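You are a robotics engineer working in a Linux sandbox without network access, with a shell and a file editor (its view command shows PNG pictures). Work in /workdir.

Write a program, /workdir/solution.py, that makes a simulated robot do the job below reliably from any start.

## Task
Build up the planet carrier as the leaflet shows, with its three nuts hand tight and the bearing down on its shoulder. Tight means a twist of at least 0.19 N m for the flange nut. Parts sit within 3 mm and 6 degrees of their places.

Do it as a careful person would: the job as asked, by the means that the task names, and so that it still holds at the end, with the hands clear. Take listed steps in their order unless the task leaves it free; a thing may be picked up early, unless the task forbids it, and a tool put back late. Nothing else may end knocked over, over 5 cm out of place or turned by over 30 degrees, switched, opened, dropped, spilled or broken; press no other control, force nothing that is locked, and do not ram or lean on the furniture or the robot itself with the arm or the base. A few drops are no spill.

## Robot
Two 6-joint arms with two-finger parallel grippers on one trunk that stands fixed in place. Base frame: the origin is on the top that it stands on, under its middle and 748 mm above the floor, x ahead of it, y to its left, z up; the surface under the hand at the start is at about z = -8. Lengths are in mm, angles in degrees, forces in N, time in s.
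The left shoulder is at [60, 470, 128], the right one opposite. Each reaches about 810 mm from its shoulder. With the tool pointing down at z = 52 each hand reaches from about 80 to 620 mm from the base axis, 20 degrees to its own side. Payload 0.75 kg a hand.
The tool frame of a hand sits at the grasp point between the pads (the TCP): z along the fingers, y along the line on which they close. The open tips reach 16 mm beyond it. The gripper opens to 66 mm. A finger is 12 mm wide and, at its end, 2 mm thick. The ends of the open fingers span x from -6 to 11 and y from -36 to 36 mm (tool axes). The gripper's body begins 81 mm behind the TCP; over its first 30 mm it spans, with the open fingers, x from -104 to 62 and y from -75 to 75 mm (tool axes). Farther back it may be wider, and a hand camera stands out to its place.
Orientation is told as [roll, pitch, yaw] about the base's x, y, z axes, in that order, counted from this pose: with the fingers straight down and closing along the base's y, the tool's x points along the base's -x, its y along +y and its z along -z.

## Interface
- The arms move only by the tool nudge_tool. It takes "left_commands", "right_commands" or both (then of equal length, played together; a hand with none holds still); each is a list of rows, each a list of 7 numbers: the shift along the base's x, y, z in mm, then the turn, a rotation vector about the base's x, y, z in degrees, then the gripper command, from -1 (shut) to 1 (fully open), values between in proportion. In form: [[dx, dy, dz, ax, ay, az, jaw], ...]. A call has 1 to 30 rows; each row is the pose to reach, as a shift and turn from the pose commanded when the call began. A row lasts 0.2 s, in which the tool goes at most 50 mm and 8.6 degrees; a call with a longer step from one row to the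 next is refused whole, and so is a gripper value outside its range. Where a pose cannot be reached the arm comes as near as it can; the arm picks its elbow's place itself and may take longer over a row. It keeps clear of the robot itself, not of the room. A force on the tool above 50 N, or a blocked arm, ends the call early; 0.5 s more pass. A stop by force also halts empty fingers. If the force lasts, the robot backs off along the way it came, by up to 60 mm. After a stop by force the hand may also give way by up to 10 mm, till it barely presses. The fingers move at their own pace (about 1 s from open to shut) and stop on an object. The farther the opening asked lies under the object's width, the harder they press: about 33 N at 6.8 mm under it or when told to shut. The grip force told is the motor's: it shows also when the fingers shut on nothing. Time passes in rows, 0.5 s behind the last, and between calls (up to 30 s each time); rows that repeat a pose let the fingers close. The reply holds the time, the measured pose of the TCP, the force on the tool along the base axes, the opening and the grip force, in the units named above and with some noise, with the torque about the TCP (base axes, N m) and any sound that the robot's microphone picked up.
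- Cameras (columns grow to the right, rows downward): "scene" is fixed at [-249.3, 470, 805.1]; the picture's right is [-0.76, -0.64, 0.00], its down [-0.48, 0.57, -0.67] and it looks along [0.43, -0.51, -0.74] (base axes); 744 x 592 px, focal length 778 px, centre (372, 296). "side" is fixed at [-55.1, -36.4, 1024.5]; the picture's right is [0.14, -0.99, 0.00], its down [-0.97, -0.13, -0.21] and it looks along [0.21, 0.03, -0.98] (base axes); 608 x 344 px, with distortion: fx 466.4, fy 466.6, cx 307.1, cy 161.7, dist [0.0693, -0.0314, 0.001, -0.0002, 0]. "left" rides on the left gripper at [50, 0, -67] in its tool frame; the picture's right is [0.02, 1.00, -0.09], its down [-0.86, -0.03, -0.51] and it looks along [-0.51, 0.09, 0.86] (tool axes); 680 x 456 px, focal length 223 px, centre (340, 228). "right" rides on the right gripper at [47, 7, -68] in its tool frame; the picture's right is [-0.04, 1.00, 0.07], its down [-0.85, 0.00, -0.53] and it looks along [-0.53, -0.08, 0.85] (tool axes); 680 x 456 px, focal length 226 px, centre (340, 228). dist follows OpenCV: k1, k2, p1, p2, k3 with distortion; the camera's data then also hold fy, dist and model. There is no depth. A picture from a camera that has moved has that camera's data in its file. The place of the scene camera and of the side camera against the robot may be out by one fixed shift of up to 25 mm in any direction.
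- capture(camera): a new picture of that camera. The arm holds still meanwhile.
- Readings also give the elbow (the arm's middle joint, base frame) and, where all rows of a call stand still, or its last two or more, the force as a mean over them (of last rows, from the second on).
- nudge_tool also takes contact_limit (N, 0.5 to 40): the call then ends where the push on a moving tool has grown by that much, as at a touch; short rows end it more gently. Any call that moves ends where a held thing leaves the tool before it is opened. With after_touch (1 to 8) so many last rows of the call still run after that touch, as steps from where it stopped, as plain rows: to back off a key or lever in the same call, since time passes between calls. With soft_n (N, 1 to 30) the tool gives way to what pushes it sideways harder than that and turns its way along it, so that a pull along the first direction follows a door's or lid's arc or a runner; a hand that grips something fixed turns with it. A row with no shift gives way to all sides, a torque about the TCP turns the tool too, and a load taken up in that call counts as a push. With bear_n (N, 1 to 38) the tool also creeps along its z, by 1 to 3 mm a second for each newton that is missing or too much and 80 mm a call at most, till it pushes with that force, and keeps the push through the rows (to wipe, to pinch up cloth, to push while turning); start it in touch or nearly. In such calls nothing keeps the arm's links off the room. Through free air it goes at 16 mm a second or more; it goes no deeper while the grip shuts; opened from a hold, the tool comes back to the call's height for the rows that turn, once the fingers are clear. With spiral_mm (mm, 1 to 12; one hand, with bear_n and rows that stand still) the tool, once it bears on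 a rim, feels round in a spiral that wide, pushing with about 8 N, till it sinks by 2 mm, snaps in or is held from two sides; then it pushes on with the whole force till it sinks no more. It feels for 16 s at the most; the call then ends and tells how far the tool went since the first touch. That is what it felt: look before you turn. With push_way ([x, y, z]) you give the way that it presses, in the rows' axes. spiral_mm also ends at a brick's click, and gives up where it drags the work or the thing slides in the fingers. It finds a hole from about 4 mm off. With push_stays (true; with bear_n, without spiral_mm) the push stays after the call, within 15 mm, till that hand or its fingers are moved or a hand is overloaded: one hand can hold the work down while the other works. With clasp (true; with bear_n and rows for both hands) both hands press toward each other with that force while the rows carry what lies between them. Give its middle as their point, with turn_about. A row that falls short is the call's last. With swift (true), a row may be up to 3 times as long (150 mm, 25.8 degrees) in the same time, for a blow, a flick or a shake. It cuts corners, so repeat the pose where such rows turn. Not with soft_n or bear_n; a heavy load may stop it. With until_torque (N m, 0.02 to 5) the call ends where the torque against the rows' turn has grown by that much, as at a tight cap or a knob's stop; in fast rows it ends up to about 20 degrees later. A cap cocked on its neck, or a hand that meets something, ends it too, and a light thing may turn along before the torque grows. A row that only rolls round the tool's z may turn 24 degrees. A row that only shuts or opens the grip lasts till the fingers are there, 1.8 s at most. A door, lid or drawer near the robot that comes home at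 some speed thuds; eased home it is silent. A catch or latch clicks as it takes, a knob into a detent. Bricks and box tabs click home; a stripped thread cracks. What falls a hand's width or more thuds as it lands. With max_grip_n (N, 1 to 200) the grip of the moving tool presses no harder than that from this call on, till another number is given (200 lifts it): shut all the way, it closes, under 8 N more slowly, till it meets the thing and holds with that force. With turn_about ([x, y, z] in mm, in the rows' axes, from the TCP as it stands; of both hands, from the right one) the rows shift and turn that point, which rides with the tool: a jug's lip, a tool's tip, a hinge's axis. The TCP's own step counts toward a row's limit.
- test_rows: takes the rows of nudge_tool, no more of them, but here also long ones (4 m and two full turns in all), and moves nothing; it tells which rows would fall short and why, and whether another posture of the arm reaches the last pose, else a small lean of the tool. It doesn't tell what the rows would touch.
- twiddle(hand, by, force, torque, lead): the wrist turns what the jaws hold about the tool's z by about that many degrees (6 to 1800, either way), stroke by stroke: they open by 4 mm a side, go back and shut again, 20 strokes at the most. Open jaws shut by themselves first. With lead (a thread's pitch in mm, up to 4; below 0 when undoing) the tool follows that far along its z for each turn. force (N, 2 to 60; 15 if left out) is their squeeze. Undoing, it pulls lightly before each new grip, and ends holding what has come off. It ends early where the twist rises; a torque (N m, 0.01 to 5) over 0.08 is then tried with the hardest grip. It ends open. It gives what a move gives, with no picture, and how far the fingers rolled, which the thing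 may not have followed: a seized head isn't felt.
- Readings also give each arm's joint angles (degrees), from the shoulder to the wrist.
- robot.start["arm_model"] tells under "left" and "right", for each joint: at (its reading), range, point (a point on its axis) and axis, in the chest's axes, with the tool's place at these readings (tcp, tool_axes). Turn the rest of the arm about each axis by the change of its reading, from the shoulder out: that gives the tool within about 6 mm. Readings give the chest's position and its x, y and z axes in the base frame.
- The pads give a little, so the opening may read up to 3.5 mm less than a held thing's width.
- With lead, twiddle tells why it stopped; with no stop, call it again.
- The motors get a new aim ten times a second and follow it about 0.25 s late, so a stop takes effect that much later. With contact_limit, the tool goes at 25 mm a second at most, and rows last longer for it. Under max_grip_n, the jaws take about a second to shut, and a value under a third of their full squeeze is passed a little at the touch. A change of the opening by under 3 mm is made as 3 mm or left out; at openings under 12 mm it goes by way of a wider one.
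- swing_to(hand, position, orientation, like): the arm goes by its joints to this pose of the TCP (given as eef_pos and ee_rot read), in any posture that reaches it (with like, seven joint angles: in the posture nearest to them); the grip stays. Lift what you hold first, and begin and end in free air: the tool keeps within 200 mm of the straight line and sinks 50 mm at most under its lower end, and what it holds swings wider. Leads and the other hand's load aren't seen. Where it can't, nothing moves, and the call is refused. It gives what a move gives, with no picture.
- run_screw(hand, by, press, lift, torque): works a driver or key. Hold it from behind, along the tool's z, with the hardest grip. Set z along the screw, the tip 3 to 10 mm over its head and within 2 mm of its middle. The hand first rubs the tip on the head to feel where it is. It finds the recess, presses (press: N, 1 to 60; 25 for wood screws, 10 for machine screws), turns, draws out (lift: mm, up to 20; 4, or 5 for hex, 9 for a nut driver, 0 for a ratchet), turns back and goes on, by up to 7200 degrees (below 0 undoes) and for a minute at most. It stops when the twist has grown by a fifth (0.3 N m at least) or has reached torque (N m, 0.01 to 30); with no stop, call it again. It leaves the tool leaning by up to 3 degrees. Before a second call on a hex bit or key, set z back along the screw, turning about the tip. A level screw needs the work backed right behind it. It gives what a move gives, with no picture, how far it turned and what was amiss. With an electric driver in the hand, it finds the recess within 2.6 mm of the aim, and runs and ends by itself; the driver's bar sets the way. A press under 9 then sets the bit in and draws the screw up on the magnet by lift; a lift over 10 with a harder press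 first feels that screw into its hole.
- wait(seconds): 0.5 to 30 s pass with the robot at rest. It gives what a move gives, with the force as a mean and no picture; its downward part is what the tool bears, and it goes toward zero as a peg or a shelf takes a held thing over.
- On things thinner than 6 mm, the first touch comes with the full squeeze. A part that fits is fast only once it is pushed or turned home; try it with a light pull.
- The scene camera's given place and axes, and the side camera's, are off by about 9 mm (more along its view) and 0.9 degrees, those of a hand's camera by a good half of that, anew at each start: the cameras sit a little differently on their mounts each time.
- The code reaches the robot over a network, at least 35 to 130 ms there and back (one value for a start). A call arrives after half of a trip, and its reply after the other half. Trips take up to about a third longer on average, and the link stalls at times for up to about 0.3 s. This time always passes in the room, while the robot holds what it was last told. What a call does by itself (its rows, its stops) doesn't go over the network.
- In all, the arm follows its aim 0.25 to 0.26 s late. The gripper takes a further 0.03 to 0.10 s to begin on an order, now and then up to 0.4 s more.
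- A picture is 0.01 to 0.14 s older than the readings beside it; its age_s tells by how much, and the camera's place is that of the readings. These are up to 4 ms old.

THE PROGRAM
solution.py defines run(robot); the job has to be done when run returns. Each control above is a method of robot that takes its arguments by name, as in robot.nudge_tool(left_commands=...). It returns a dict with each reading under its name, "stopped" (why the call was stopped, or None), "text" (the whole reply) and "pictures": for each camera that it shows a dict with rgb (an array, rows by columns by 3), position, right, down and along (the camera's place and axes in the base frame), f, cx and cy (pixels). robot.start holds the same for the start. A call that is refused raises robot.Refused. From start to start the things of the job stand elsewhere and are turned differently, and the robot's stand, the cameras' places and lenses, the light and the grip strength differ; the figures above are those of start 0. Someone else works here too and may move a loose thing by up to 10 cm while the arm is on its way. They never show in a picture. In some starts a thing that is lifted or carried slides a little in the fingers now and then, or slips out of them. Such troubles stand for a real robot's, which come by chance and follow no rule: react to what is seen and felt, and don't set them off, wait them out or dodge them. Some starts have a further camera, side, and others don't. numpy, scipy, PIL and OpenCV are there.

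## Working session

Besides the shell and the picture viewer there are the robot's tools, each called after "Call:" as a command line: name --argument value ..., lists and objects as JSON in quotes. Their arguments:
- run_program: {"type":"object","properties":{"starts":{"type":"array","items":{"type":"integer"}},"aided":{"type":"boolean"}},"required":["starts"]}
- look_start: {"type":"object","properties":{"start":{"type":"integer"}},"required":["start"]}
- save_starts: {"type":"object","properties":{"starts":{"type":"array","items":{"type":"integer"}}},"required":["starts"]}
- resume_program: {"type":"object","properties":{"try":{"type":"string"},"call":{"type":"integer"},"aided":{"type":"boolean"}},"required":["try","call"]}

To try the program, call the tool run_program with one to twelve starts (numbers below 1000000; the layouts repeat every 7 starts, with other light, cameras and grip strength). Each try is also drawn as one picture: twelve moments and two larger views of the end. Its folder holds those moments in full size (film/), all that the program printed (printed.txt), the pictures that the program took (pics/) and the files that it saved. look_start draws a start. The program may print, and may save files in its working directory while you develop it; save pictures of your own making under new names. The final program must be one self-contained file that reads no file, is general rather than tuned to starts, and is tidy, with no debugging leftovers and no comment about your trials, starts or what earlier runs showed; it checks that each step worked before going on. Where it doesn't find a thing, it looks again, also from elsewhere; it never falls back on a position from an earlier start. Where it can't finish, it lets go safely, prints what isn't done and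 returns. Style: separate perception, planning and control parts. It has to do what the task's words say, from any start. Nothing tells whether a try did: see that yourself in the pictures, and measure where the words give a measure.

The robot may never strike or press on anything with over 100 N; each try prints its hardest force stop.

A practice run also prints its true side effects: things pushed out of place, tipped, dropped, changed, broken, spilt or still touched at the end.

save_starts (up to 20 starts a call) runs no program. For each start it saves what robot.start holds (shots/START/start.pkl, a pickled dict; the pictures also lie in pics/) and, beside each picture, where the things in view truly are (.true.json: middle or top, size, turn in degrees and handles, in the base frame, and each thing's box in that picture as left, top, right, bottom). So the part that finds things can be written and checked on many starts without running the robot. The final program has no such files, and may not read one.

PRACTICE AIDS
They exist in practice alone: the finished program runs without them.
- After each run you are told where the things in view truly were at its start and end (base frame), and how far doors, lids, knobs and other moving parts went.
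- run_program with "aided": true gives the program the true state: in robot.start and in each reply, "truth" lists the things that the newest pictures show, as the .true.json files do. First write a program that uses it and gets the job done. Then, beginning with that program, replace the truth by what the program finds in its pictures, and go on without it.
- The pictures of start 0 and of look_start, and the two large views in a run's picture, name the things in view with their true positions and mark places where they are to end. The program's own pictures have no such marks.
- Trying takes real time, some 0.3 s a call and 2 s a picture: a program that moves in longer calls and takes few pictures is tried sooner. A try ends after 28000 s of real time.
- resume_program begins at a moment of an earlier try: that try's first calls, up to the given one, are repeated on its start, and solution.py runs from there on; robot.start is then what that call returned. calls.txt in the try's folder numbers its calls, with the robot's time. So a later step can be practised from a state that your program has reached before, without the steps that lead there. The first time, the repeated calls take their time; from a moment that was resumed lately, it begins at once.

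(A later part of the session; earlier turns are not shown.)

```bash
cd /workdir && cat src/40_scene.py
```

```text
# ==================================================================================================
# Perception: the scene, and the arms' calibration on it
# ==================================================================================================

VIEW_SPREAD = np.repeat([0.25, 0.05 * DEG], 3)
UNCALIBRATED = np.repeat([20.0, 5 * DEG], 3)
WORK_AREA = (-60.0, -520.0, 400.0, 520.0)
SEEN = 0.3
SURELY_SEEN = 0.45


def camera_rows(points, gradient, eye):
    """Pixels that edge points move along their normals when the camera shifts and turns."""
    return -np.c_[gradient, np.cross(points - eye, gradient)]


def finger_edges(opening):
    points, tangents = [], []
    for finger in fingers(opening):
        for first, last, count in FINGER_EDGES:
            points.append(np.linspace(finger[first], finger[last], count + 2)[1:-1])
            tangents.append(np.tile(unit(finger[last] - finger[first]), (count, 1)))
    return np.vstack(points), np.vstack(tangents)


def fit_freely(part, view, reach):
    """A big part as one view shows it, whose camera may be far from where it is thought to be."""
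    level = level_shifts(reach, 2.0)
    rises = np.arange(-(reach // 8), reach // 8 + 1) * 4.0
    shifts = np.vstack([level + unit(view.camera.p - part.pose.p) * rise for rise in rises])
    turns = all_turns(part.shape) if reach < 8 else np.radians([0, -3, 3, -6, 6])
    part = align(part, [view], (), shifts, turns)
    part = fit(part, [view], spread=UNCALIBRATED, blurs=(4, 3, 3, 2, 2, 1.5, 1, 1))
    return part, agreement(part, [view])


class Scene:
    """What is known: the table's height, the kit's size, the parts and the arms' errors."""

    def __init__(self, chains):
        self.chains = list(chains)
        self.to_mount = dict(KIT)
        self.lost_at = None
        self.reset()

    def reset(self):
        self.table, self.scale, self.parts = -8.0, 1.0, []
        for chain in self.chains:
            chain.errors[:] = 0

    def loose(self, shape):
        """The parts of a kind that are not mounted, whether they stand or have fallen."""
        return [part for part in self.parts if part.shape.name == shape.name]

    def missing(self):
        """The kind of each part that is still to be mounted and whose place isn't known."""
        return [shape for shape, count in self.to_mount.items()
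                for _ in range(count - len(self.loose(shape)))]

    def note_mounted(self, fitting, place):
        self.carrier.shape = self.carrier.shape.joined(fitting.shape, np.r_[place, fitting.seat])
        self.to_mount[fitting.shape] -= 1

    @property
    def carrier(self):
        return self.parts[0]

    def discover_carrier(self, view):
        """Looks for the carrier in one view of an arm that need not be calibrated."""
        trials = [fit_freely(part, view, 2.0)
                  for scale in np.arange(0.86, 1.16, 0.03)
                  for part in spot(CARRIER, [view], scale, self.table, WORK_AREA, 2, pitch=2.0)]
        part, score = max(trials, key=lambda trial: trial[1], default=(None, 0))
        if score < SEEN:
            return False
        self.scale = part.scale
        self.parts = [part.at(Pose.upright(np.r_[part.pose.p[:2], self.table], part.pose.yaw))]
        view.camera = self.carrier.pose @ part.pose.inverse() @ view.camera
        return True

    def register(self, view):
        """Places a view's camera by the carrier; False if the view does not show it."""
        best, best_score = None, SEEN
        for reach in (8.0, 32.0):
            part, score = fit_freely(self.carrier, view, reach)
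            if score > best_score:
                best, best_score = part, score
            if score > 0.5:
                break
        if best:
            view.camera = self.carrier.pose @ best.pose.inverse() @ view.camera
        return best is not None

    def misfit(self, view):
        """How far the carrier seems to shift if the camera is put where the arm's model has it."""
        seen = view.camera.inverse().apply(self.carrier.pose.p)
        return np.linalg.norm(view.chain.camera(view.q).apply(seen) - self.carrier.pose.p)

    def adjust(self, views, blurs):
        """Bundle adjustment: fits the cameras, the arms' errors and the scene to all views."""
        spread = np.concatenate([Chain.ERROR_SPREAD] * len(self.chains) + [(8.0, 0.08)]
                                + [(30.0, 30.0, 0.5)] * len(self.parts))
        for blur in blurs:
            state = np.concatenate([chain.errors for chain in self.chains]
                                   + [(self.table + 8, self.scale - 1), [0] * 3 * len(self.parts)])
            normal, right, solved = np.diag(spread ** -2.0), -state / spread ** 2, []
            for view in views:
                system = self._equations(view, blur, len(spread))
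                system = system.T @ system
                solved.append(np.linalg.solve(system[:6, :6], system[:6, 6:]))
                reduced = system[6:-1, 6:] - system[6:-1, :6] @ solved[-1]
                normal, right = normal + reduced[:, :-1], right + reduced[:, -1]
            step = np.linalg.solve(normal, right)
            for view, camera in zip(views, solved):
                view.camera = view.camera.stepped(camera @ np.r_[-step, 1])
            self._apply(step)

    def _equations(self, view, blur, count):
        """Weighted rows of one view: its camera's step, the common unknowns, the wanted value."""
        errors = len(Chain.ERROR_SPREAD)
        own, common = 6 + errors * self.chains.index(view.chain), 6 + errors * len(self.chains)
        tie = np.zeros((6, count + 7))
        tie[:, :6] = np.eye(6)
        tie[:, own:own + errors] = -view.chain.error_jacobian(view.q)
        tie[:, -1] = view.camera.step_to(view.chain.camera(view.q))
        blocks = [tie / VIEW_SPREAD[:, None]]

        mount, (points, tangents) = view.chain.mount(), finger_edges(view.opening)
        normals = view.normals(points, tangents, mount)
        offset, weight = view.nearest_edges(view.project(points, mount), normals, 2 * blur)
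        rows = np.zeros((len(points), count + 7))
        gradient = view.gradient(points, normals, mount)
        rows[:, own + errors - 6:own + errors] = camera_rows(points, gradient, mount.p)
        rows[:, -1] = offset
        blocks.append(rows * np.sqrt(0.005 * weight)[:, None])

        for index, part in enumerate(self.parts):
            matched = view.faces(part) and view.match(part, self.parts, blur)
            if matched and (len(self.parts) == 1 or agreement(part, [view], self.parts) > 0.2):
                points, gradient, offset, weight = matched
                arms, first = points - part.pose.p, common + 2 + 3 * index
                rows = np.zeros((len(points), count + 7))
                rows[:, :6] = camera_rows(points, gradient, view.camera.p)
                rows[:, common] = gradient[:, 2]
                rows[:, common + 1] = (gradient * arms).sum(1) / self.scale * (index == 0)
                rows[:, first:first + 3] = np.c_[gradient[:, :2], np.cross(arms, gradient)[:, 2]]
                rows[:, -1] = offset
                blocks.append(rows * np.sqrt(weight)[:, None])
        return np.vstack(blocks)

    def _apply(self, step):
        for chain in self.chains:
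            chain.errors, step = chain.errors + step[:len(chain.errors)], step[len(chain.errors):]
        self.table, self.scale = self.table + step[0], self.scale + step[1]
        for part, (x, y, turn) in zip(self.parts, step[2:].reshape(-1, 3)):
            part.pose, part.scale = part.pose.stepped(np.r_[x, y, step[0], 0, 0, turn]), self.scale

    def detect(self, shape, views, count):
        """Up to `count` parts of a shape that stand on the table and are not yet in the scene."""
        trials = []
        for part in spot(shape, views, self.scale, self.table, WORK_AREA, 3 * len(self.parts) + 6):
            near = [view for view in views if view.faces(part)]
            if near and has_room(part, self.parts):
                trials.append(locate(part, near, self.parts, 2.0))
        return likeliest(trials, SEEN)[:count]

    def tiles(self):
        """Places 60 mm apart that cover the table and the carrier's top."""
        deck = self.carrier.shape.solids[self.carrier.shape.solids[:, 2] > 60, 4].max()
        return np.vstack([box_points(np.arange(-40, 460, 60), np.arange(-540, 541, 60), [self.table]),
                          self.carrier.pose.p + box_points((-30, 30), (-30, 30), [deck * self.scale])])

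    def scan(self, shape, views, tiles, least):
        """Parts of a kind around the tiles, standing or fallen, that are not yet in the scene."""
        is_carrier = shape is self.carrier.shape
        others, yaw = (self.parts[1:], self.carrier.pose.yaw) if is_carrier else (self.parts, 0.0)
        trials = []
        for kind, tile in itertools.product([shape] + FALLEN, tiles):
            part = Part(kind, Pose.upright(tile, yaw), self.scale)
            near = [view for view in views if kind.name == shape.name and view.faces(part)]
            shifts = level_shifts(30, 2.0) if near else []
            shifts = shifts[has_room(part, others, shifts)] if near else []
            if len(shifts):
                near.sort(key=lambda view: apart(view.project(tile), view.centre * (1, 0.6)))
                part = align(part, near[:3], (), shifts, all_turns(kind)[::3])
                trials.append(locate(part, near, others, 2.0))
        P('scan', [(p.shape.name, FALLEN.index(p.shape) if p.shape in FALLEN else -1, p.pose.p.round().tolist(), round(p.pose.yaw / DEG), round(float(s), 2)) for p, s in sorted(trials, key=lambda t: -t[1])[:4]])  #dev
        return likeliest(trials, least)

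    def follow(self, part, view, hidden_by=(), trust=1.0):
        """Measures a part anew; returns how far it has moved, or None if it is not to be seen."""
        others = [other for other in self.parts if other is not part] + list(hidden_by)
        z = self.table if part.pose.p[2] < self.table + 7 else part.pose.p[2]
        level = part.at(Pose.upright(np.r_[part.pose.p[:2], z], part.pose.yaw))
        found = fit(level, [view], others, np.r_[trust, trust, ON_TABLE[2:5], trust / part.radius])
        score = agreement(found, [view], others)
        moved, moved_score = locate(level, [view], others, 6.0)
        if moved_score > score + 0.08:
            found, score = moved, moved_score
        P('follow', part.shape.name, found.pose.p - part.pose.p, round(wrap(found.pose.yaw - part.pose.yaw) / DEG, 1), round(score, 2), round(moved_score, 2)); draw(view, [found] + others, 'follow')  #dev
        if score < SEEN:
            return None
        distance, part.pose = apart(found.pose.p, part.pose.p), found.pose
        return distance

    def refresh(self, views):
        """Measures anew the parts that the views should show; returns those that they don't."""
        gone = []
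        for part in self.parts:
            near = [view for view in views
                    if view.faces(part) and len(view.evidence(part, self.parts)) > 40]
            if len(near) > 1:
                found, score = locate(part, near, self.parts, 6.0)
                P('refresh', part.shape.name, found.pose.p - part.pose.p, len(near), round(score, 2))  #dev
                if score > SEEN:
                    part.pose = found.pose
                else:
                    gone.append(part)
        return gone

    def seated(self, fitting, place):
        """The part as it is to sit on the carrier."""
        pose = Pose.upright(self.carrier.point((*place, fitting.seat)), self.carrier.pose.yaw)
        return Part(fitting.shape, pose, self.scale)

    def on_seat(self, fitting, place, views, least):
        """The part that the views show on its counterpart and how far it stands proud, or None."""
        seated, big = self.seated(fitting, place), fitting.shape is COVER
        way = (fitting.entry - fitting.seat) * self.scale
        part = align(seated, views, self.parts, np.outer(np.arange(-2, way + 4, 0.5), UP),
                     (0.0,) if big else all_turns(fitting.shape))
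        slack = np.r_[0.15, 0.15, 3.0, 0.2 * DEG, 0.2 * DEG, 0.1] * (10 if big else 1)
        part = fit(part, views, self.parts, slack)
        score, proud = agreement(part, views, self.parts), part.pose.p[2] - seated.pose.p[2]
        P('on_seat', part.shape.name, round(proud, 2), round(score, 2), round(part.pose.tilt / DEG, 1)); draw(views[0], [part, self.carrier], 'seat')  #dev
        return (part, proud) if score > least and proud < way - 2.5 else None


def has_room(part, others, shifts=np.zeros(3)):
    """Whether a part's core stays out of the others, for each of the shifts."""
    columns = np.vstack([other.columns() for other in others] + [MAST[:1]])
    columns = columns[columns[:, 3] > part.pose.p[2] + 2]
    core = part.radius if isinstance(part.shape, Shape) else part.columns()[:, 2].min() / 2
    gaps = apart((part.pose.p + shifts)[..., None, :2], columns[:, :2]) - columns[:, 2]
    return gaps.min(axis=-1) > core - 5


def likeliest(trials, least):
    """Of parts with their scores, the best first, those that reach `least` and don't overlap."""
    found = []
    for part, score in sorted(trials, key=lambda trial: -trial[1]):
        if score > least and has_room(part, found):
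            found.append(part)
    return found


def measure_hold(load, view):
    """A held part as it sits in the tool now, for it may have slid; None if it isn't seen."""
    big = load.shape is COVER
    tilt = (2.0 if big else 0.1) * DEG
    before = load.at(view.tool @ load.pose)
    turns = all_turns(load.shape) if not big else np.radians(np.arange(-20, 21, 2))
    slid = align(before, [view], (), np.outer(np.arange(-10, 16, 0.5), UP), turns)
    slid = fit(slid, [view], (), np.r_[0.3, 0.3, 3.0, tilt, tilt, 0.1])
    score = agreement(slid, [view])
    P('hold', load.shape.name, view.tool.R.T @ (slid.pose.p - before.pose.p), view.tool.R.T @ before.pose.step_to(slid.pose)[3:] / DEG, round(agreement(before, [view]), 2), round(score, 2)); draw(view, [slid], 'hold')  #dev
    return slid.at(view.tool.inverse() @ slid.pose) if score > SEEN else None
```

```bash
cd /workdir && cat src/50_plan.py
```

```text
# ==================================================================================================
# Planning
# ==================================================================================================

HOVER = 36.0
FINGER_ROOM = 14.0
WIDE_OPEN = 66.0
PAD = np.array([3.0, 0.0, 11.0])  # midway between the pads' ends, in tool axes
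PAD_ON_AXIS = PAD * UP
LEANS = np.radians([0, 8, -8, 16, -16, 24, -24, 32, -32, -40])
FINGER_SECTIONS = np.array([(-70, -32, 24, 8, 40), (-40, -22, 20, 5, 26), (-10, -11, 14, 2, 12),
                            (16, -2, 9, 0, 2)], float)  # z, then the spans in x and in y


def finger_points():
    layers = []
    for z in np.linspace(-70, 16, 15):
        x0, x1, y0, y1 = (np.interp(z, FINGER_SECTIONS[:, 0], c) for c in FINGER_SECTIONS.T[1:])
        layers.append(box_points(np.linspace(x0, x1, 5), np.linspace(y0, y1, 3), [z]))
    return np.vstack(layers)


FINGER_POINTS = finger_points()
BODY_POINTS = np.vstack([
    box_points(np.linspace(-104, 62, 7), np.linspace(-75, 75, 7), (-81, -110)),
    box_points((-125, -50, 0, 50), (-50, 0, 50), (-150,)),
    box_points((-50, 0, 50), (-50, 0, 50), (-200,)),
    box_points((35, 55, 75), (-22, 0, 22), (-58, -90))])


def gripper_points(opening):
    finger = FINGER_POINTS + (0, opening / 2, 0)
    return np.vstack([finger, finger * (1, -1, 1), BODY_POINTS])


def opening_for(width):
    return min(width + FINGER_ROOM, WIDE_OPEN)


def pinching(point, yaw, lean=0.0, pad=PAD):
    """The tool with its pads at a point, or a little above it if they lean."""
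    tool = tool_pose((0, 0, 0), yaw, lean)
    return tool.shifted(point + 5 * abs(lean) * UP - tool.apply(pad))


def grips(part, lean, endwise=False):
    """The poses in which the tool can stand around a part, or at both ends of one that lies."""
    if endwise:
        return [pinching(part.point(part.shape.pinch * UP), part.pose.yaw + turn * DEG, lean)
                for turn in (90, -90)]
    pad = PAD_ON_AXIS if part.shape is NUT and not lean else PAD
    return [pinching(part.point(part.shape.pinch), part.pose.yaw + turn, lean, pad)
            for turn in np.arange(0, 359 * DEG, part.shape.grip_turn)]


def holding(load, target, like):
    """The tool's pose, turned about as `like` is, that has its load upright at the target."""
    turn = wrap(like.yaw - (target @ load.pose.inverse()).yaw)
    if load.shape is COVER:
        turn -= wrap(turn, COVER.period)
    return target @ Pose.upright((0, 0, 0), turn) @ load.pose.inverse()


def home(chain):
    position = np.array([190.0, 0.62 * chain.shoulder[1], 200.0])
    return tool_pose(position, azimuth(position - chain.shoulder))


class Move(NamedTuple):
    """How an arm takes a part and where it lets go."""
    chain: Chain
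    part: Part
    width: float  # of the part between the pads
    grip: Pose  # of the tool, in the part's axes
    release: Pose  # of the tool


class Planner:
    """Chooses poses and routes that the arms reach and that keep clear of everything."""

    def __init__(self, scene):
        self.scene = scene
        shoulders = [chain.shoulder[:2] for chain in scene.chains]
        self.stand = np.vstack([MAST] + [[(*xy, 110, 25), (*xy, 65, 150)] for xy in shoulders])
        self.open_table = np.vstack([ring(200, 0, 12, xy)[0][:, :2] for xy in shoulders])

    # ---- room ------------------------------------------------------------------------------------

    def _columns(self, ignore=()):
        parts = [part.columns() for part in self.scene.parts if part not in ignore]
        return np.vstack([np.zeros((0, 4))] + parts)

    def _ground(self, points):
        """The table is free where parts have been; beyond, things may rise like a leaning board."""
        free = [ring(part.radius + 30, 0, 12, part.pose.p[:2])[0][:, :2] for part in self.scene.parts]
        hull = self.open_table = cv2.convexHull(np.float32(np.vstack([self.open_table] + free)))[:, 0]
        outward = unit(np.roll(hull, -1, axis=0) - hull) @ [[0, -1], [1, 0]]
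        beyond = (points[:, :2] @ outward.T - (hull @ outward.T).max(axis=0)).max(axis=1)
        return self.scene.table + 1.43 * beyond

    def clearance(self, tool, opening, ignore=()):
        """The gripper's least distance from the parts, the robot's stand and the unseen room."""
        points = tool.apply(gripper_points(opening))
        columns = self._columns(ignore)
        columns = np.vstack([self.stand, columns[columns[:, 3] > points[:, 2].min()]])
        beside = apart(points[:, None, :2], columns[:, :2]) - columns[:, 2]
        return min(np.maximum(beside, points[:, 2:] - columns[:, 3]).min(),
                   0.7 * (points[:, 2] - self._ground(points)).min(),
                   tool.apply(BODY_POINTS)[:, 2].min() - self.scene.table - 4)

    def free_spots(self, part):
        """Roomy places on the table, those first that lie on a short way to the carrier."""
        spots = box_points(np.arange(50, 260, 15), np.arange(-330, 331, 15), [self.scene.table])
        columns = np.vstack([self._columns([part]), self.stand + (0, 0, 30, 0)])
        room = (apart(spots[:, None, :2], columns[:, :2]) - columns[:, 2]).min(axis=1) - part.radius
        room = np.minimum(room, 0.7 * (self.scene.table - self._ground(spots)) - part.radius)
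        way = apart(spots, part.pose.p) + 2 * apart(spots, self.scene.carrier.pose.p)
        chosen = []
        for i in np.argsort(way - 8 * np.minimum(room, 45)):
            if room[i] > 14 and all(apart(spots[i], other) > 45 for other in chosen):
                chosen.append(spots[i])
        return chosen[:8]

    # ---- views -----------------------------------------------------------------------------------

    def viewpoint(self, chain, target, height, turn=0.0, lean=0.0, roll=0.0):
        """A tool pose whose camera sees `target`; `turn` counts from the way the arm points."""
        yaw = azimuth(target[:2] - chain.shoulder[:2]) + turn
        tool = tool_pose((0, 0, self.scene.table + height), yaw, lean, roll)
        camera = tool @ chain.mount()
        sight = camera.R @ (0, -0.35, 1)
        seen = camera.p + sight * (self.scene.table - camera.p[2]) / sight[2]
        return tool.shifted(np.r_[target[:2] - seen[:2], 0])

    def is_safe(self, chain, tool):
        return self.clearance(tool, WIDE_OPEN) > 12 and chain.solve(tool) is not None

    def calibration_poses(self, chain):
        """Views of the carrier in which each wrist joint takes several angles."""
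        variants = itertools.cycle([(150, 5, 0), (108, -8, 14), (125, 20, -14), (105, 0, 0),
                                    (135, 16, 16), (115, -6, -16)])
        for turn, (height, *tilt) in zip(np.linspace(-120, 120, 16), variants):
            pose = self.viewpoint(chain, self.scene.carrier.pose.p, height, *np.radians([turn, *tilt]))
            if self.is_safe(chain, pose):
                yield pose

    def survey_poses(self, chain, targets, turns, lowest):
        """For each target and turn the lowest safe view from above, if there is one."""
        poses = []
        for target, turn in itertools.product(targets, turns):
            choices = (self.viewpoint(chain, target, height, (turn + more) * DEG, 12 * DEG)
                       for height in range(lowest, 231, 30) for more in (0, 25, -25, 50, -50, 80, -80))
            poses += itertools.islice((pose for pose in choices if self.is_safe(chain, pose)), 1)
        return poses

    # ---- routes ----------------------------------------------------------------------------------

    def route(self, chain, q, goal, opening, load, stride):
        """Joint angles up, across and down to the goal; a load goes no higher than it has to."""
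        points, floor = gripper_points(opening), 95.0
        if load:
            rims = [ring(r * load.radius, z, 16)[0] for r in (0.5, 1) for z in (0, load.height)]
            points = np.vstack([points, load.pose.apply(np.vstack(rims))])
            floor = max([part.height for part in self.scene.parts[1:]] + [15]) + 10
        best, best_clearance = None, -np.inf
        for between, lift in itertools.product(([], [home(chain)]), (0, 60)):
            line = chain.path(q, between + [goal], stride)
            if not line:
                continue
            tools = self._raised([chain.tool(angles) for angles in [q] + line], points, floor + lift)
            path = chain.path(q, tools + [goal], 1.3 * stride)
            clearances = [self.clearance(tool, opening) for tool in tools]
            if path and min(clearances) > best_clearance + 2:
                best, best_clearance = path, min(clearances)
                if best_clearance > min(14, clearances[0], clearances[-1]) - 2:
                    break
        if best is None:
            raise Failure("the arm has no way there")
        return best

    def _raised(self, tools, points, floor):
        """The poses at heights that take the given points of the tool over everything."""
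        columns, heights = self._columns(), []
        for tool in tools:
            placed = tool.apply(points)
            near = apart(placed[:, None, :2], columns[:, :2]) - columns[:, 2] < 20
            over = np.where(near, columns[:, 3] + 18, -np.inf)
            needed = np.maximum(over.max(axis=1, initial=self.scene.table + floor),
                                self._ground(placed) + 15)
            heights.append(tool.p[2] + (needed - placed[:, 2]).max())
        places = np.array([tool.p for tool in tools])
        heights = np.maximum(heights, places[[0, -1], 2].min())
        heights[[0, -1]] = np.maximum(heights[[0, -1]], places[[0, -1], 2])
        along = np.cumsum(np.r_[0, apart(places[1:], places[:-1])])
        heights = (heights - np.abs(along[:, None] - along)).max(axis=1)
        return [tool.shifted(UP * (z - tool.p[2])) for tool, z in zip(tools, heights)]

    # ---- grips -----------------------------------------------------------------------------------

    def _merit(self, chain, tool, opening, ignore):
        """How good a pose is for the tool to come down to; -inf if it won't do."""
        if apart(tool.p, chain.shoulder) > 700:
            return -np.inf
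        room = self.clearance(tool, opening, ignore)
        q = chain.solve(tool) if room > 2 else None
        above = None if q is None else chain.solve(tool.shifted(UP * 90), q)
        if (above is None or above[2] < 32 * DEG or min(q[4], above[4]) < 20 * DEG
                or max(abs(q[5]), abs(above[5])) > 160 * DEG):
            return -np.inf
        return min(room, 9.0) - abs(q[5])

    def _rate(self, chain, tools, width, ignore):
        return np.array([self._merit(chain, tool, opening_for(width), ignore) for tool in tools])

    def plan_reach(self, part):
        """The arm and the pose that suit best to stand upright around a part."""
        tools = grips(part, 0.0)
        merits = np.array([self._rate(chain, tools, part.width, ()) for chain in self.scene.chains])
        if merits.max() == -np.inf:
            raise Failure("no hand can get at the %s" % part.shape.name)
        i, j = np.unravel_index(merits.argmax(), merits.shape)
        return self.scene.chains[i], tools[j]

    def _plan_move(self, parts, targets, leans, endwise=False):
        """How one of the parts gets to the first of the targets that it can; None if to none."""
        for lean in leans if parts else ():
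            width = parts[0].shape.body.height * parts[0].scale if endwise else parts[0].width
            starts = [(chain, part, self._rate(chain, grips(part, lean, endwise), width, [part]))
                      for chain in self.scene.chains for part in parts]
            starts = [start for start in starts if start[2].max() > -np.inf]
            for target in targets if starts else ():
                releases, moves = grips(target, lean, endwise), []
                ends = {chain: self._rate(chain, releases, width, parts)
                        for chain in {start[0] for start in starts}}
                for chain, part, merits in starts:
                    merits = merits[:, None] + ends[chain] - apart(part.pose.p, target.pose.p) / 50
                    if part.shape is COVER:
                        turns = np.subtract(*np.indices(merits.shape)) * COVER.grip_turn
                        merits[np.abs(wrap(turns, COVER.period)) > DEG] = -np.inf
                    i, j = np.unravel_index(merits.argmax(), merits.shape)
                    grip = part.pose.inverse() @ grips(part, lean, endwise)[i]
                    moves.append((merits[i, j], Move(chain, part, width, grip, releases[j])))
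                merit, move = max(moves, key=lambda choice: choice[0])
                if merit > -np.inf:
                    return move
        return None

    def plan_mounting(self, parts, seated):
        return self._plan_move(parts, [seated], LEANS[:1] if seated.shape is NUT else LEANS[:3])

    def plan_righting(self, part):
        """How a fallen part is taken and put down tipped back; None if there is no way."""
        shape, spots = part.shape, self.free_spots(part)
        for share, chain, way in itertools.product((0.5, 0.4, 0.6, 0.25), self.scene.chains, (1, -1)):
            tools = grips(part, way * share * shape.tipping)
            if shape.period == 2 * np.pi:
                tools = [tools[way < 0]]
            starts = self._rate(chain, tools, part.width, [part])
            for place in spots if starts.max() > -np.inf else ():
                releases = [pinching(place + UP * shape.tipped_pinch * part.scale, yaw * DEG,
                                     way * (share - 1) * shape.tipping) for yaw in range(0, 360, 20)]
                ends = self._rate(chain, releases, part.width, [part])
                if ends.max() > -np.inf:
                    grip = part.pose.inverse() @ tools[starts.argmax()]
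                    return Move(chain, part, part.width, grip, releases[ends.argmax()])
        return None

    def plan_shift(self, part, seated):
        """How a part gets to a place from which it can be righted or mounted; None if it can't."""
        fallen = isinstance(part.shape, Fallen)
        targets = (part.at(Pose.upright(place, part.pose.yaw + turn * DEG))
                   for place in self.free_spots(part) for turn in (0, 90, 45, 180, 135)[:1 + 4 * fallen]
                   if apart(place, part.pose.p) > 15 or turn)
        targets = (target for target in targets if self._goes_on(part, target, seated))
        targets = list(itertools.islice(targets, 2))
        moves = (self._plan_move([part], targets, [lean], endwise) for lean in LEANS
                 for endwise in ((False, True) if part.shape.grip_turn == np.pi else (False,)))
        return next(filter(None, moves), None)

    def _goes_on(self, part, target, seated):
        pose, part.pose = part.pose, target.pose
        fallen = isinstance(part.shape, Fallen)
        move = self.plan_righting(part) if fallen else self.plan_mounting([part], seated)
        part.pose = pose
        return move is not None

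    def roll_range(self, chain, q, opening):
        """The angles between which the last joint can roll without the gripper meeting anything."""
        ends = []
        for way in (-1, 1):
            end = q[5]
            for angle in np.arange(q[5], way * 166 * DEG, way * 5 * DEG):
                if self.clearance(chain.tool(np.r_[q[:5], angle]), opening) < 2:
                    break
                end = angle
            ends.append(end)
        return ends
```

```bash
cd /workdir && cat src/60_arm.py
```

```text
# ==================================================================================================
# Control: one arm
# ==================================================================================================

class Arm:
    """Moves one arm.  Its joints are soft and stick, so it is steered by what they read."""

    STIFFNESS = np.repeat([200e3, 30e3], 3)  # N mm per radian

    def __init__(self, robot, hand):
        self.robot, self.hand = robot, hand
        self.chain = Chain(robot.start["arm_model"][hand], robot.start["chest position"])
        self._read(robot.start)
        self.aim, self.aim_is_sure = self.q.copy(), False
        self.unloaded, self.lead = 0.0, np.zeros(6)
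        self.asked_opening = WIDE_OPEN
        self.chain.told_mount = self.told.inverse() @ read_camera(robot.start["pictures"][hand])

    def _read(self, reply):
        self.told = read_tool(reply, self.hand)
        angles = np.radians(reply[self.hand + "_joint angles"])[MOVING_JOINTS]
        self.q = self.chain.joints_of(self.told, angles)
        self.opening = reply[self.hand + "_opening"]
        self.squeeze = reply[self.hand + "_grasp_force"]
        self.lift = reply[self.hand + "_ft_force"][2]
        self.twist = reply[self.hand + "_torque"][2]
        self.stopped = reply["stopped"]

    @property
    def tool(self):
        return self.chain.tool(self.q)

    def look(self):
        picture = self.robot.capture(camera=self.hand)["pictures"][self.hand]
        self.q = self.chain.joints_of(read_camera(picture) @ self.chain.told_mount.inverse(), self.q)
        return View(picture, self.chain, self.q, self.opening)

    def _send(self, aims, **options):
        """One call that leads the arm through the given joint aims."""
        start, rows = self.chain.told_tool(self.aim), [np.zeros(7)]
        for aim in aims:
            step = start.step_to(self.chain.told_tool(aim))
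            turn = step[3:] / DEG
            if np.linalg.norm(turn - rows[-1][3:6]) > 180:
                turn -= 360 * unit(turn)
            rows.append(np.r_[step[:3], turn, 2 * self.asked_opening / WIDE_OPEN - 1])
        options[self.hand + "_commands"] = np.round(rows[1:], 4).tolist()
        try:
            self._read(self.robot.nudge_tool(**options))
        except self.robot.Refused as refusal:
            raise Failure("a move was refused: %s" % refusal) from None
        self.aim = (self.q if self.stopped else aims[-1]).copy()
        if self.stopped:
            P('STOP', self.stopped)  #dev
            self.aim_is_sure = False
            if "until_torque" not in options:
                raise Failure("the arm %s" % self.stopped)

    def confirm_aim(self):
        """Rows count from the robot's own aim; where that isn't known exactly, this sets it."""
        if self.aim_is_sure:
            return
        tool = self.chain.told_tool(self.aim)
        try:
            self._read(self.robot.swing_to(hand=self.hand, position=tool.p.tolist(),
                                           orientation=told_angles(tool),
                                           like=np.insert(self.aim / DEG, 2, 0).tolist()))
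        except self.robot.Refused as refusal:  #dev
            P('SWING REFUSED', refusal); return  #dev
        except self.robot.Refused:
            return
        self.aim_is_sure = not self.stopped
        if self.stopped:
            self.aim = self.q.copy()

    def follow(self, path):
        """Moves through joint angles, and ends within some mm of the last."""
        for chunk in np.array_split(path + path[-1:], 1 + len(path) // 22):
            self._send(chunk)

    def glide(self, goal, stride=33.0):
        path = self.chain.path(self.aim, [goal], stride)
        if path is None:
            raise Failure("a pose is out of reach")
        self.follow(path)

    def rise(self, height):
        self.glide(self.chain.tool(self.aim).shifted(UP * height), 10.0)

    def _ease_to(self, aim, rows):
        rows = max(rows, 1 + int(np.abs(aim - self.aim).sum() / (8 * DEG)))
        self._send(np.linspace(self.aim, aim, rows + 1)[1:])

    def miss(self, goal, tip):
        """Where a point of the tool is, counted from where it is at the goal."""
        return self.tool.apply(tip) - goal.apply(tip)

    def _step(self, goal, tip, drop, firmly):
        """Sinks by `drop` and steers `tip` toward the plumb line through its goal.

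        The wrist sticks least, so it does the fine steering.
        """
        wanted = self.chain.solve(goal.shifted(UP * self.miss(goal, tip)[2]), self.q)
        if wanted is None:
            raise Failure("a pose is out of reach")
        miss, jacobian = wanted - self.q, self.chain.jacobian(self.q, self.tool.apply(tip))
        change = miss * np.r_[[0.6 if firmly else 0.15] * 3, 0, 0, 0.6]
        sideways = (jacobian @ (0.7 * miss - 0.5 * change))[:2]
        change[3:5] = np.linalg.solve(jacobian[:2, 3:5], sideways)
        change += np.linalg.solve(jacobian, [0, 0, -drop, 0, 0, 0])
        self._ease_to(self.aim + change, 2)

    def descend(self, goal, tip, tolerance):
        """Sinks along the plumb line to about the goal, ever slower; False if it meets something."""
        unloaded = self.lift
        for _ in range(40):
            miss = self.miss(goal, tip)
            height, off = miss[2], np.hypot(*miss[:2])
            if -2.0 < height < 1.0 and off < tolerance:
                break
            if self.lift - unloaded > 9.0:
                return False
            if height < 1.0:
                tolerance += 0.08
            drop = np.clip(height / 3, 1.5, 8) if height >= 1.0 else 0.6 * height
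            self._step(goal, tip, drop, height > 10 or off > 2.5)
        return True

    def _give(self, force, tip):
        """How far the joints' aims must lead for the tip to press down with a force."""
        return -force * self.chain.jacobian(self.q, self.tool.apply(tip))[2] / self.STIFFNESS

    def tare(self):
        """Notes, in free air, what the arm reads and how its aim leads when it bears nothing."""
        self.unloaded, self.lead = self.lift, self.aim - self.q

    def press(self, tip, depth, force):
        """Pushes straight down till the tip has sunk by `depth` or no longer sinks under `force`."""
        start, sunk, push = self.tool, 0.0, np.clip(self.lift - self.unloaded - 3, 0, force)
        for _ in range(40):
            ahead = min(2.5 if sunk < 3 else 5.0, depth + 1.5 - sunk)
            aim = self.chain.solve(start.shifted(-UP * (sunk + ahead)), self.q)
            if aim is None:
                break
            self._ease_to(aim + self.lead + self._give(push, tip), 2)
            before, sunk, load = sunk, -self.miss(start, tip)[2], self.lift - self.unloaded
            P('  press', self.miss(start, tip).round(1), round(push, 1), self.lift, self.opening)  #dev
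            if sunk > depth or (load > force and sunk < before + 0.5):
                break
            if sunk < before + 0.6 * ahead:
                push = min(push + np.clip(0.6 * (force + 1.5 - load), -3, 2 + push / 2), 1.3 * force)
            else:
                push = max(push - 1.0, 0.0)
        return sunk

    def relax(self):
        """Takes the load off after pressing."""
        self._ease_to(self.q + self.lead, 4)

    def roll(self, angle, pace, drop=0.0, rest=0, **options):
        """Turns the last joint, by `pace` a row, while the tool sinks; then rests for some rows."""
        change = np.linalg.solve(self.chain.jacobian(self.q, self.tool.p), [0, 0, -drop, 0, 0, 0])
        change[5] += angle
        aims = np.linspace(self.aim, self.aim + change, 2 + int(abs(angle) / pace))[1:]
        aims = np.vstack([aims] + [aims[-1]] * rest)
        for chunk in np.array_split(aims, 1 + len(aims) // 30):
            self._send(chunk, **options)
            if self.stopped:
                return

    def set_opening(self, opening):
        self.asked_opening = min(opening, WIDE_OPEN)
        for _ in range(4):
            self._send([self.aim] * 3)
            if abs(self.opening - self.asked_opening) < 3 or (not opening and self.squeeze > 15):
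                return


# ==================================================================================================
# Control: taking, carrying and putting down
# ==================================================================================================

class Hands:
    """Works with one arm at a time, while the other one waits at its home."""

    def __init__(self, arms, scene, planner):
        self.arms, self.scene, self.planner = arms, scene, planner
        self.arm = None
        self.load = None  # the part that is held, posed in tool axes
        self.taken_at = None

    def draw_back(self):
        for arm in self.arms:
            arm.glide(home(arm.chain))
            arm.confirm_aim()
        self.arm = None

    def park(self):
        if self.arm:
            self.travel(self.arm.chain, home(self.arm.chain))
            self.arm = None

    def travel(self, chain, goal, opening=None):
        """Takes an arm to a pose in free air; its fingers go to `opening` once they have risen."""
        if self.arm and self.arm.chain is not chain:
            self.park()
        arm = self.arm = next(arm for arm in self.arms if arm.chain is chain)
        opening = opening or arm.asked_opening
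        path = self.planner.route(chain, arm.aim, goal, max(opening, arm.opening), self.load,
                                  20.0 if self.load else 33.0)
        if opening != arm.asked_opening:
            rising = sum(apart(chain.tool(q).p, chain.tool(arm.aim).p) < 1 for q in path[:5])
            if 0 < rising < len(path):
                arm.follow(path[:rising])
                path = path[rising:]
        arm.asked_opening = opening
        arm.follow(path)
        arm.confirm_aim()
        return arm

    def holds(self, width):
        return -5.0 < self.arm.opening - width < 1.0

    def take(self, move):
        """Comes down on a part, watching it all the way, and grips it."""
        part = move.part
        over_top = part.height - move.grip.apply(PAD)[2] + 12

        def grip(rise=0.0):
            return (part.pose @ move.grip).shifted(UP * rise)

        arm = self.travel(move.chain, grip(over_top + 22), opening_for(move.width))
        P('TAKE', arm.robot.n, arm.hand, part.shape.name, part.pose.p, (arm.q / DEG).round())  #dev
        self._confirm(part, 4.0)
        clear = arm.descend(grip(over_top), PAD, 2.0)
        self._confirm(part, 1.5)
        if not (clear and arm.descend(grip(), PAD, 0.8)):
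            raise Failure("the fingers met something beside the %s" % part.shape.name)
        arm.set_opening(0.0)
        P('shut', arm.miss(grip(), PAD), arm.opening - move.width)  #dev
        if not self.holds(move.width):
            raise Failure("the fingers missed the %s" % part.shape.name)
        self.scene.follow(part, arm.look(), trust=2.0)
        self.scene.parts.remove(part)
        self.load, self.taken_at = part.at(arm.tool.inverse() @ part.pose), arm.tool

    def _confirm(self, part, leeway):
        moved = self.scene.follow(part, self.arm.look(), trust=2.0)
        if moved is None or moved > leeway:
            raise Failure("the %s has moved" % part.shape.name)

    def check_load(self):
        """Looks how the load sits in the fingers now; returns that view."""
        view = self.arm.look()
        load = measure_hold(self.load, view) if self.holds(self.load.width) else None
        if load is None:
            raise Failure("the %s has slipped" % self.load.shape.name)
        self.load = load
        return view

    def put_down(self, release):
        """Lowers the load until it touches, with the tool at about the given pose, and lets go."""
        arm = self.travel(self.arm.chain, release.shifted(UP * HOVER))
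        P('PUT', arm.robot.n, release.p, (arm.q / DEG).round()); draw(arm.look(), [self.load.at(arm.tool @ self.load.pose)], 'put')  #dev
        arm.descend(release.shifted(UP * 16), PAD, 4.0)
        arm.tare()
        arm.press(PAD, arm.miss(release, PAD)[2] + 6, 4.0)
        arm.relax()
        self.scene.lost_at = arm.tool.apply(PAD)
        self.let_go()

    def let_go(self):
        self.load = None
        self.arm.set_opening(opening_for(self.arm.opening + 2))

    def get_free(self):
        """After a failure: puts back what is still held, and opens the hand."""
        arm = self.arm
        if arm is None:
            return
        self.scene.lost_at = arm.tool.apply(PAD)
        if not arm.asked_opening:
            arm.set_opening(0.0)
            if self.load and arm.opening > 6:
                self.put_down(self.taken_at)
            else:
                self.let_go()
```

```bash
cd /workdir && cat src/70_job.py
```

```text
# ==================================================================================================
# The job: looking about
# ==================================================================================================

class Lookout:
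    """Moves the hands' cameras about to learn, and to keep up with, where everything is."""

    def __init__(self, hands):
        self.hands, self.scene, self.planner = hands, hands.scene, hands.planner

    def get_bearings(self):
        """Calibrates both arms on the carrier and finds the kit."""
        scene, overview = self.scene, []
        scene.reset()
        self.hands.draw_back()
        views = [self._find_carrier()]
        for chain in scene.chains:
            self._calibrate(chain, views)
            overview += self._survey(chain, self._own_half(chain))
        for shape, count in KIT.items():
            scene.parts += scene.detect(shape, overview, count)
        scene.adjust(views + overview, (2, 1.5, 1, 1))
        dev_bearings(self, views, overview)  #dev

    def _find_carrier(self):
        places = [(200, 0), (130, 60), (270, 80), (200, 200)]
        for (x, y), chain in itertools.product(places, self.scene.chains):
            pose = self.planner.viewpoint(chain, np.array([x, y * np.sign(chain.shoulder[1])]), 175.0)
            if self.planner.is_safe(chain, pose):
                view = self.hands.travel(chain, pose).look()
                if self.scene.discover_carrier(view):
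                    return view
        raise Failure("the carrier is not to be seen")

    def _calibrate(self, chain, views):
        known = len(views)
        for count, pose in enumerate(self.planner.calibration_poses(chain)):
            if count:
                self.hands.arm.glide(pose)
            else:
                self.hands.travel(chain, pose)
            view = self.hands.arm.look()
            if self.scene.register(view):
                views.append(view)
                self.scene.adjust(views, (1.5,))
        self.scene.adjust(views, (3, 2, 1.5, 1))
        P('calibrated', count + 1, len(views) - known, max(map(self.scene.misfit, views)), np.abs(chain.errors / chain.ERROR_SPREAD).max())  #dev
        if len(views) < known + 5 or max(map(self.scene.misfit, views)) > 1.5:
            raise Failure("the views of the carrier don't agree")

    @staticmethod
    def _own_half(chain):
        return np.multiply([(280, 110), (170, 110), (50, 120), (50, 230), (160, 230), (280, 230),
                            (290, 360), (270, 450), (180, 350), (80, 320)],
                           (1, np.sign(chain.shoulder[1])))

    def _nearest_first(self, place):
        return sorted(self.scene.chains, key=lambda chain: apart(chain.shoulder, place))

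    def _survey(self, chain, targets, turns=(0,), lowest=140):
        return [self.hands.travel(chain, pose, WIDE_OPEN).look()
                for pose in self.planner.survey_poses(chain, targets, turns, lowest)]

    def look_at(self, place, chain=None):
        """Close views of a place from three sides."""
        return self._survey(chain or self._nearest_first(place)[0], [place], (-45, 0, 45), 110)

    def take_stock(self, place, chain=None):
        """Measures the parts around a place anew, and forgets those that are gone."""
        scene, views = self.scene, self.look_at(place, chain)
        for part in scene.refresh(views):
            P('gone', part.shape.name, part.pose.p)  #dev
            if part is scene.carrier:
                part.pose = self._search(part.shape, part.pose.p).pose
            else:
                scene.parts.remove(part)
        return views

    def find_missing(self):
        for shape in self.scene.missing():
            self.scene.parts.append(self._search(shape, self.scene.lost_at))

    def _search(self, shape, lost_at):
        for place in self._likely_places(shape, lost_at):
            found = self.scene.scan(shape, self.look_at(place), [place], SURELY_SEEN)
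            if found:
                P('FOUND', self.hands.arm.robot.n, shape.name, type(found[0].shape).__name__, found[0].pose.p)  #dev
                return found[0]
        raise Stuck("a %s is nowhere to be seen" % shape.name)

    def _likely_places(self, shape, lost_at):
        """Where a part went missing, and then what wider and wider looks suggest."""
        scene, rounds = self.scene, []
        if lost_at is not None:
            yield np.r_[lost_at[:2], scene.table]
            rounds.append((self._nearest_first(lost_at)[0], ring(75, 0, 6, lost_at[:2])[0], 0))
        chains = self._nearest_first(scene.carrier.pose.p if lost_at is None else lost_at)
        for turn, chain in itertools.product((0, 50), chains):
            rounds.append((chain, np.vstack([[(100, 0), (280, 0)], self._own_half(chain)]), turn))
        for chain, targets, turn in rounds:
            views, tiles = self._survey(chain, targets, [turn]), scene.tiles()
            tiles = tiles[apart(tiles[:, None, :2], targets[:, :2]).min(axis=1) < 130]
            for part in scene.scan(shape, views, tiles, SEEN)[:3]:
                yield part.pose.p


# ==================================================================================================
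# The job: mounting
# ==================================================================================================

GRIP_HOLDS = 12.0  # N along the fingers that a part takes without sliding
FIRM_PUSH = 35.0
THREAD_PITCH = 1.3
SNUG, TIGHT, WELL_TIGHT = 0.12, 0.205, 0.29  # N m


class Fitter:
    """Mounts one part of the leaflet on its seat."""

    def __init__(self, lookout, fitting, place):
        self.lookout, self.hands = lookout, lookout.hands
        self.scene, self.planner = lookout.scene, lookout.planner
        self.fitting, self.place, self.shape = fitting, place, fitting.shape

    @property
    def arm(self):
        return self.hands.arm

    @property
    def seated(self):
        return self.scene.seated(self.fitting, self.place)

    def mount(self, again):
        if not (again and self._recover()):
            move = self._prepare()
            self.hands.take(move)
            self._insert(move.release)
        if self.shape is NUT:
            self._screw_down()
        if not self.arm.asked_opening:
            self.hands.let_go()
            self.arm.rise((self.shape.height - self.shape.pinch[2]) * self.scene.scale + 22)
        self._press_home()
        self.scene.note_mounted(self.fitting, self.place)

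    def _recover(self):
        """Looks how things stand after a failure; True if the part is on its seat all the same."""
        if self.arm is None:
            return False
        trouble_at = self.arm.tool.p
        self.hands.get_free()
        self.lookout.take_stock(trouble_at)
        if self.shape not in self.scene.missing() or apart(self.scene.lost_at, self.seated.pose.p) > 90:
            return False
        views = self.lookout.look_at(self.seated.pose.p)
        found = self.scene.on_seat(self.fitting, self.place, views, SURELY_SEEN)
        if found:
            self._stand_over(found[0])
        return bool(found)

    def _stand_over(self, part):
        chain, tool = self.planner.plan_reach(part)
        self.hands.travel(chain, tool.shifted(UP * (part.height + 15)), opening_for(part.width))

    def _prepare(self):
        """Rights and shifts parts as far as needed; returns the move that brings one to the seat."""
        planner = self.planner
        for _ in range(8):
            self.lookout.find_missing()
            parts = self.scene.loose(self.shape)
            astray = [part for part in self.scene.parts[1:] if part.pose.p[2] > self.scene.table + 7]
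            move = planner.plan_mounting([part for part in parts if part.shape is self.shape], self.seated)
            if move and not astray:
                if self.shape is COVER:
                    self.lookout.take_stock(self.seated.pose.p, move.chain)
                return move
            helps = (isinstance(part.shape, Fallen) and planner.plan_righting(part)
                     or planner.plan_shift(part, self.seated) for part in astray or parts)
            move = next(filter(None, helps), None)
            if move is None:
                raise Stuck("no hand can bring a %s to its seat" % self.shape.name)
            P('HELP'); print(self.arm.robot.n, 'help', move.part.shape.name, type(move.part.shape).__name__)  #dev
            self.hands.take(move)
            self.hands.put_down(move.release)
        raise Failure("a %s does not come to stand" % self.shape.name)

    def _watch_carrier(self, view, hidden_by, trust):
        """Measures the carrier anew, unless the cover is over it."""
        scene = self.scene
        if self.shape is not COVER and scene.follow(scene.carrier, view, [hidden_by], trust) is None:
            raise Failure("the carrier has moved")

    def _insert(self, release):
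        """Brings the held part over its seat and pushes it on as far as the grip allows."""
        hands, arm = self.hands, self.arm
        way = (self.fitting.entry - self.fitting.seat) * self.scene.scale

        def over_entry(height, aside=(0, 0)):
            return holding(hands.load, self.seated.pose.shifted((*aside, way + height)), release)

        def look(trust):
            view = hands.check_load()
            self._watch_carrier(view, hands.load.at(view.tool @ hands.load.pose), trust)

        hands.travel(arm.chain, over_entry(HOVER))
        for aside in [(0, 0), (0, 0)] + three(1.3, 0):
            look(1.0)
            arm.descend(over_entry(12.0), hands.load.pose.p, 2.0)
            look(0.5)
            foot = hands.load.pose.p
            arm.tare()
            if arm.descend(over_entry(2.0, aside), foot, 0.6):
                arm.tare()
                P('above', arm.robot.n, arm.miss(over_entry(0), foot), (arm.q / DEG).round())  #dev
                arm.descend(over_entry(-3.0, aside), foot, 3.0)
            left = arm.miss(over_entry(-way), foot)[2]
            P('entered', arm.miss(over_entry(0), foot), arm.lift - arm.unloaded)  #dev
            left -= arm.press(foot, left + 1.0, 5.0 if self.shape is NUT else GRIP_HOLDS)
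            arm.relax()
            P('pressed', round(left, 1))  #dev
            view = arm.look()
            self._watch_carrier(view, hands.load.at(view.tool @ hands.load.pose), 0.5)
            if self.scene.on_seat(self.fitting, self.place, [view], SEEN):
                hands.load = None
                return
            P('RETRY'); print(arm.robot.n, 'retry', self.shape.name)  #dev
            arm.rise(way - left + 25)
        raise Failure("the %s does not go on" % self.shape.name)

    def _inspect(self):
        """The part on the seat, and how far it stands proud."""
        view = self.arm.look()
        self._watch_carrier(view, self.seated, 1.0)
        found = self.scene.on_seat(self.fitting, self.place, [view], SEEN)
        if found is None:
            raise Failure("the %s is not on its seat" % self.shape.name)
        return found

    def _press_home(self):
        """Presses on the part with the fingertips if it stands proud; on the bearing in any case."""
        opening, face = self.fitting.face
        part, proud = self._inspect()
        if proud < (3.0 if self.shape is NUT else 1.8) and self.shape is not BEARING:
            return
        if self.arm.tool.tilt < 175 * DEG:
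            self._stand_over(part)
            part, proud = self._inspect()
        arm = self.arm
        for _ in range(3):
            P('TAMP', proud); print('tamp', part.shape.name, round(proud, 1))  #dev
            touch = pinching(part.point(UP * face) + 5 * UP, arm.tool.yaw + np.pi)
            arm.set_opening(opening * part.scale)
            arm.tare()
            if arm.descend(touch.shifted(UP * 3), PAD, 0.6):
                arm.tare()
            arm.press(PAD, proud + 9, FIRM_PUSH)
            P('tamped', arm.miss(touch, PAD))  #dev
            arm.relax()
            arm.rise(part.height - face * part.scale + proud + 20)
            arm.set_opening(opening_for(part.width))
            part, proud = self._inspect()
            if proud < 2.5:
                return
        raise Failure("the %s does not go home" % self.shape.name)

    def _screw_down(self):
        """Runs the nut down its stud, stroke by stroke, and tightens it."""
        arm, scale = self.arm, self.scene.scale
        proud = self._regrip(PAD_ON_AXIS) if arm.asked_opening else 10.0
        clockwise = -int(np.sign(arm.chain.jacobian(arm.q, arm.tool.p)[5, 5]))
        first, last = self.planner.roll_range(arm.chain, arm.q, 30 * scale)[::clockwise]
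        P('range', first / DEG, last / DEG)  #dev
        idle = []
        for _ in range(45):
            stroke = last - arm.aim[5]
            arm.roll(stroke, (22 if proud > 2.5 else 10) * DEG,
                     THREAD_PITCH * scale * abs(stroke) / (2 * np.pi), until_torque=SNUG)
            snug = bool(arm.stopped)
            P('stroke', arm.robot.n, round(arm.q[5] / DEG), arm.lift, arm.twist, arm.opening)  #dev
            around = arm.tool
            arm.set_opening(35.5 * scale)
            arm.descend(around.shifted(UP * arm.miss(around, PAD)[2]), PAD_ON_AXIS, 2.0)
            flats = ((arm.q[5] - first) * clockwise + 3 * DEG) // NUT.period
            if snug:
                flats = min(flats, 1) * ((last - arm.q[5]) * clockwise < 40 * DEG)
            if flats:
                arm.roll(-clockwise * flats * NUT.period, 22 * DEG)
                idle.append(abs(arm.twist))
            proud = self._regrip(PAD if snug else PAD_ON_AXIS)
            if snug and self._tighten(clockwise, np.median(idle or [0.06])):
                return
        raise Failure("a nut does not get tight")

    def _regrip(self, pad):
        """Takes the nut on its stud by its flats; returns how far it still stands proud."""
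        arm = self.arm
        for _ in range(4):
            nut, proud = self._inspect()
            yaw = arm.tool.yaw + np.pi + wrap(nut.pose.yaw - arm.tool.yaw, NUT.period)
            goals = [pinching(nut.point(NUT.pinch + 0.5 * UP), yaw + flats * NUT.period, 0.0, pad)
                     for flats in (0, 1, -1)]
            goal = next((goal for goal in goals if arm.chain.solve(goal, arm.q) is not None), goals[0])
            arm.descend(goal, pad, 0.9)
            arm.tare()
            arm.set_opening(0.0)
            P('regrip', arm.miss(goal, pad), goal.step_to(arm.tool)[3:] / DEG, arm.opening)  #dev
            if self.hands.holds(nut.width):
                return proud
            arm.set_opening(opening_for(nut.width))
            arm.rise(6.0)
        raise Failure("the fingers don't get hold of a nut")

    def _tighten(self, clockwise, idle):
        """Turns the nut on in small steps, leaning on it so that the carrier stays put."""
        arm = self.arm
        arm.press(PAD, 4.0, GRIP_HOLDS)
        on_flats, twist = arm.opening, 0.0
        for _ in range(10):
            arm.roll(clockwise * 2.5 * DEG, 3 * DEG, rest=2)
            twist = max(twist, arm.twist - idle)
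            P(' tighten', round(arm.q[5] / DEG, 1), arm.tool.p.round(1), arm.lift, arm.twist, idle, arm.opening)  #dev
            if twist > WELL_TIGHT or arm.opening > on_flats + 0.9:
                break
        arm.relax()
        print('twist', round(twist, 2))  #dev
        return twist > TIGHT


def persist(step, attempts):
    """Tries a step again and again; it is told whether it has failed before."""
    for attempt in range(attempts):
        try:
            return step(attempt > 0)
        except Failure as failure:
            P('FAILURE', LOG and len(LOG) - 1, failure); print(len(LOG) - 1, str(failure)[:70])  #dev
            trouble = failure
    raise Stuck(trouble)


def run(robot):
    arms = [Arm(robot, hand) for hand in HANDS]
    scene = Scene(arm.chain for arm in arms)
    hands = Hands(arms, scene, Planner(scene))
    lookout = Lookout(hands)
    try:
        persist(lambda again: lookout.get_bearings(), 3)
        for fitting in LEAFLET:
            for place in fitting.places:
                persist(Fitter(lookout, fitting, place).mount, 12)
        print("The carrier is built up.")
    except Stuck as reason:
        left = ", ".join("%d x %s" % (n, shape.name) for shape, n in scene.to_mount.items() if n)
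        print("Stopped, because %s. Not mounted: %s." % (reason, left))
    try:
        persist(lambda again: (hands.get_free(), hands.park()), 4)
    except Stuck as reason:
        print("The hand could not be taken clear, because %s." % reason)
```

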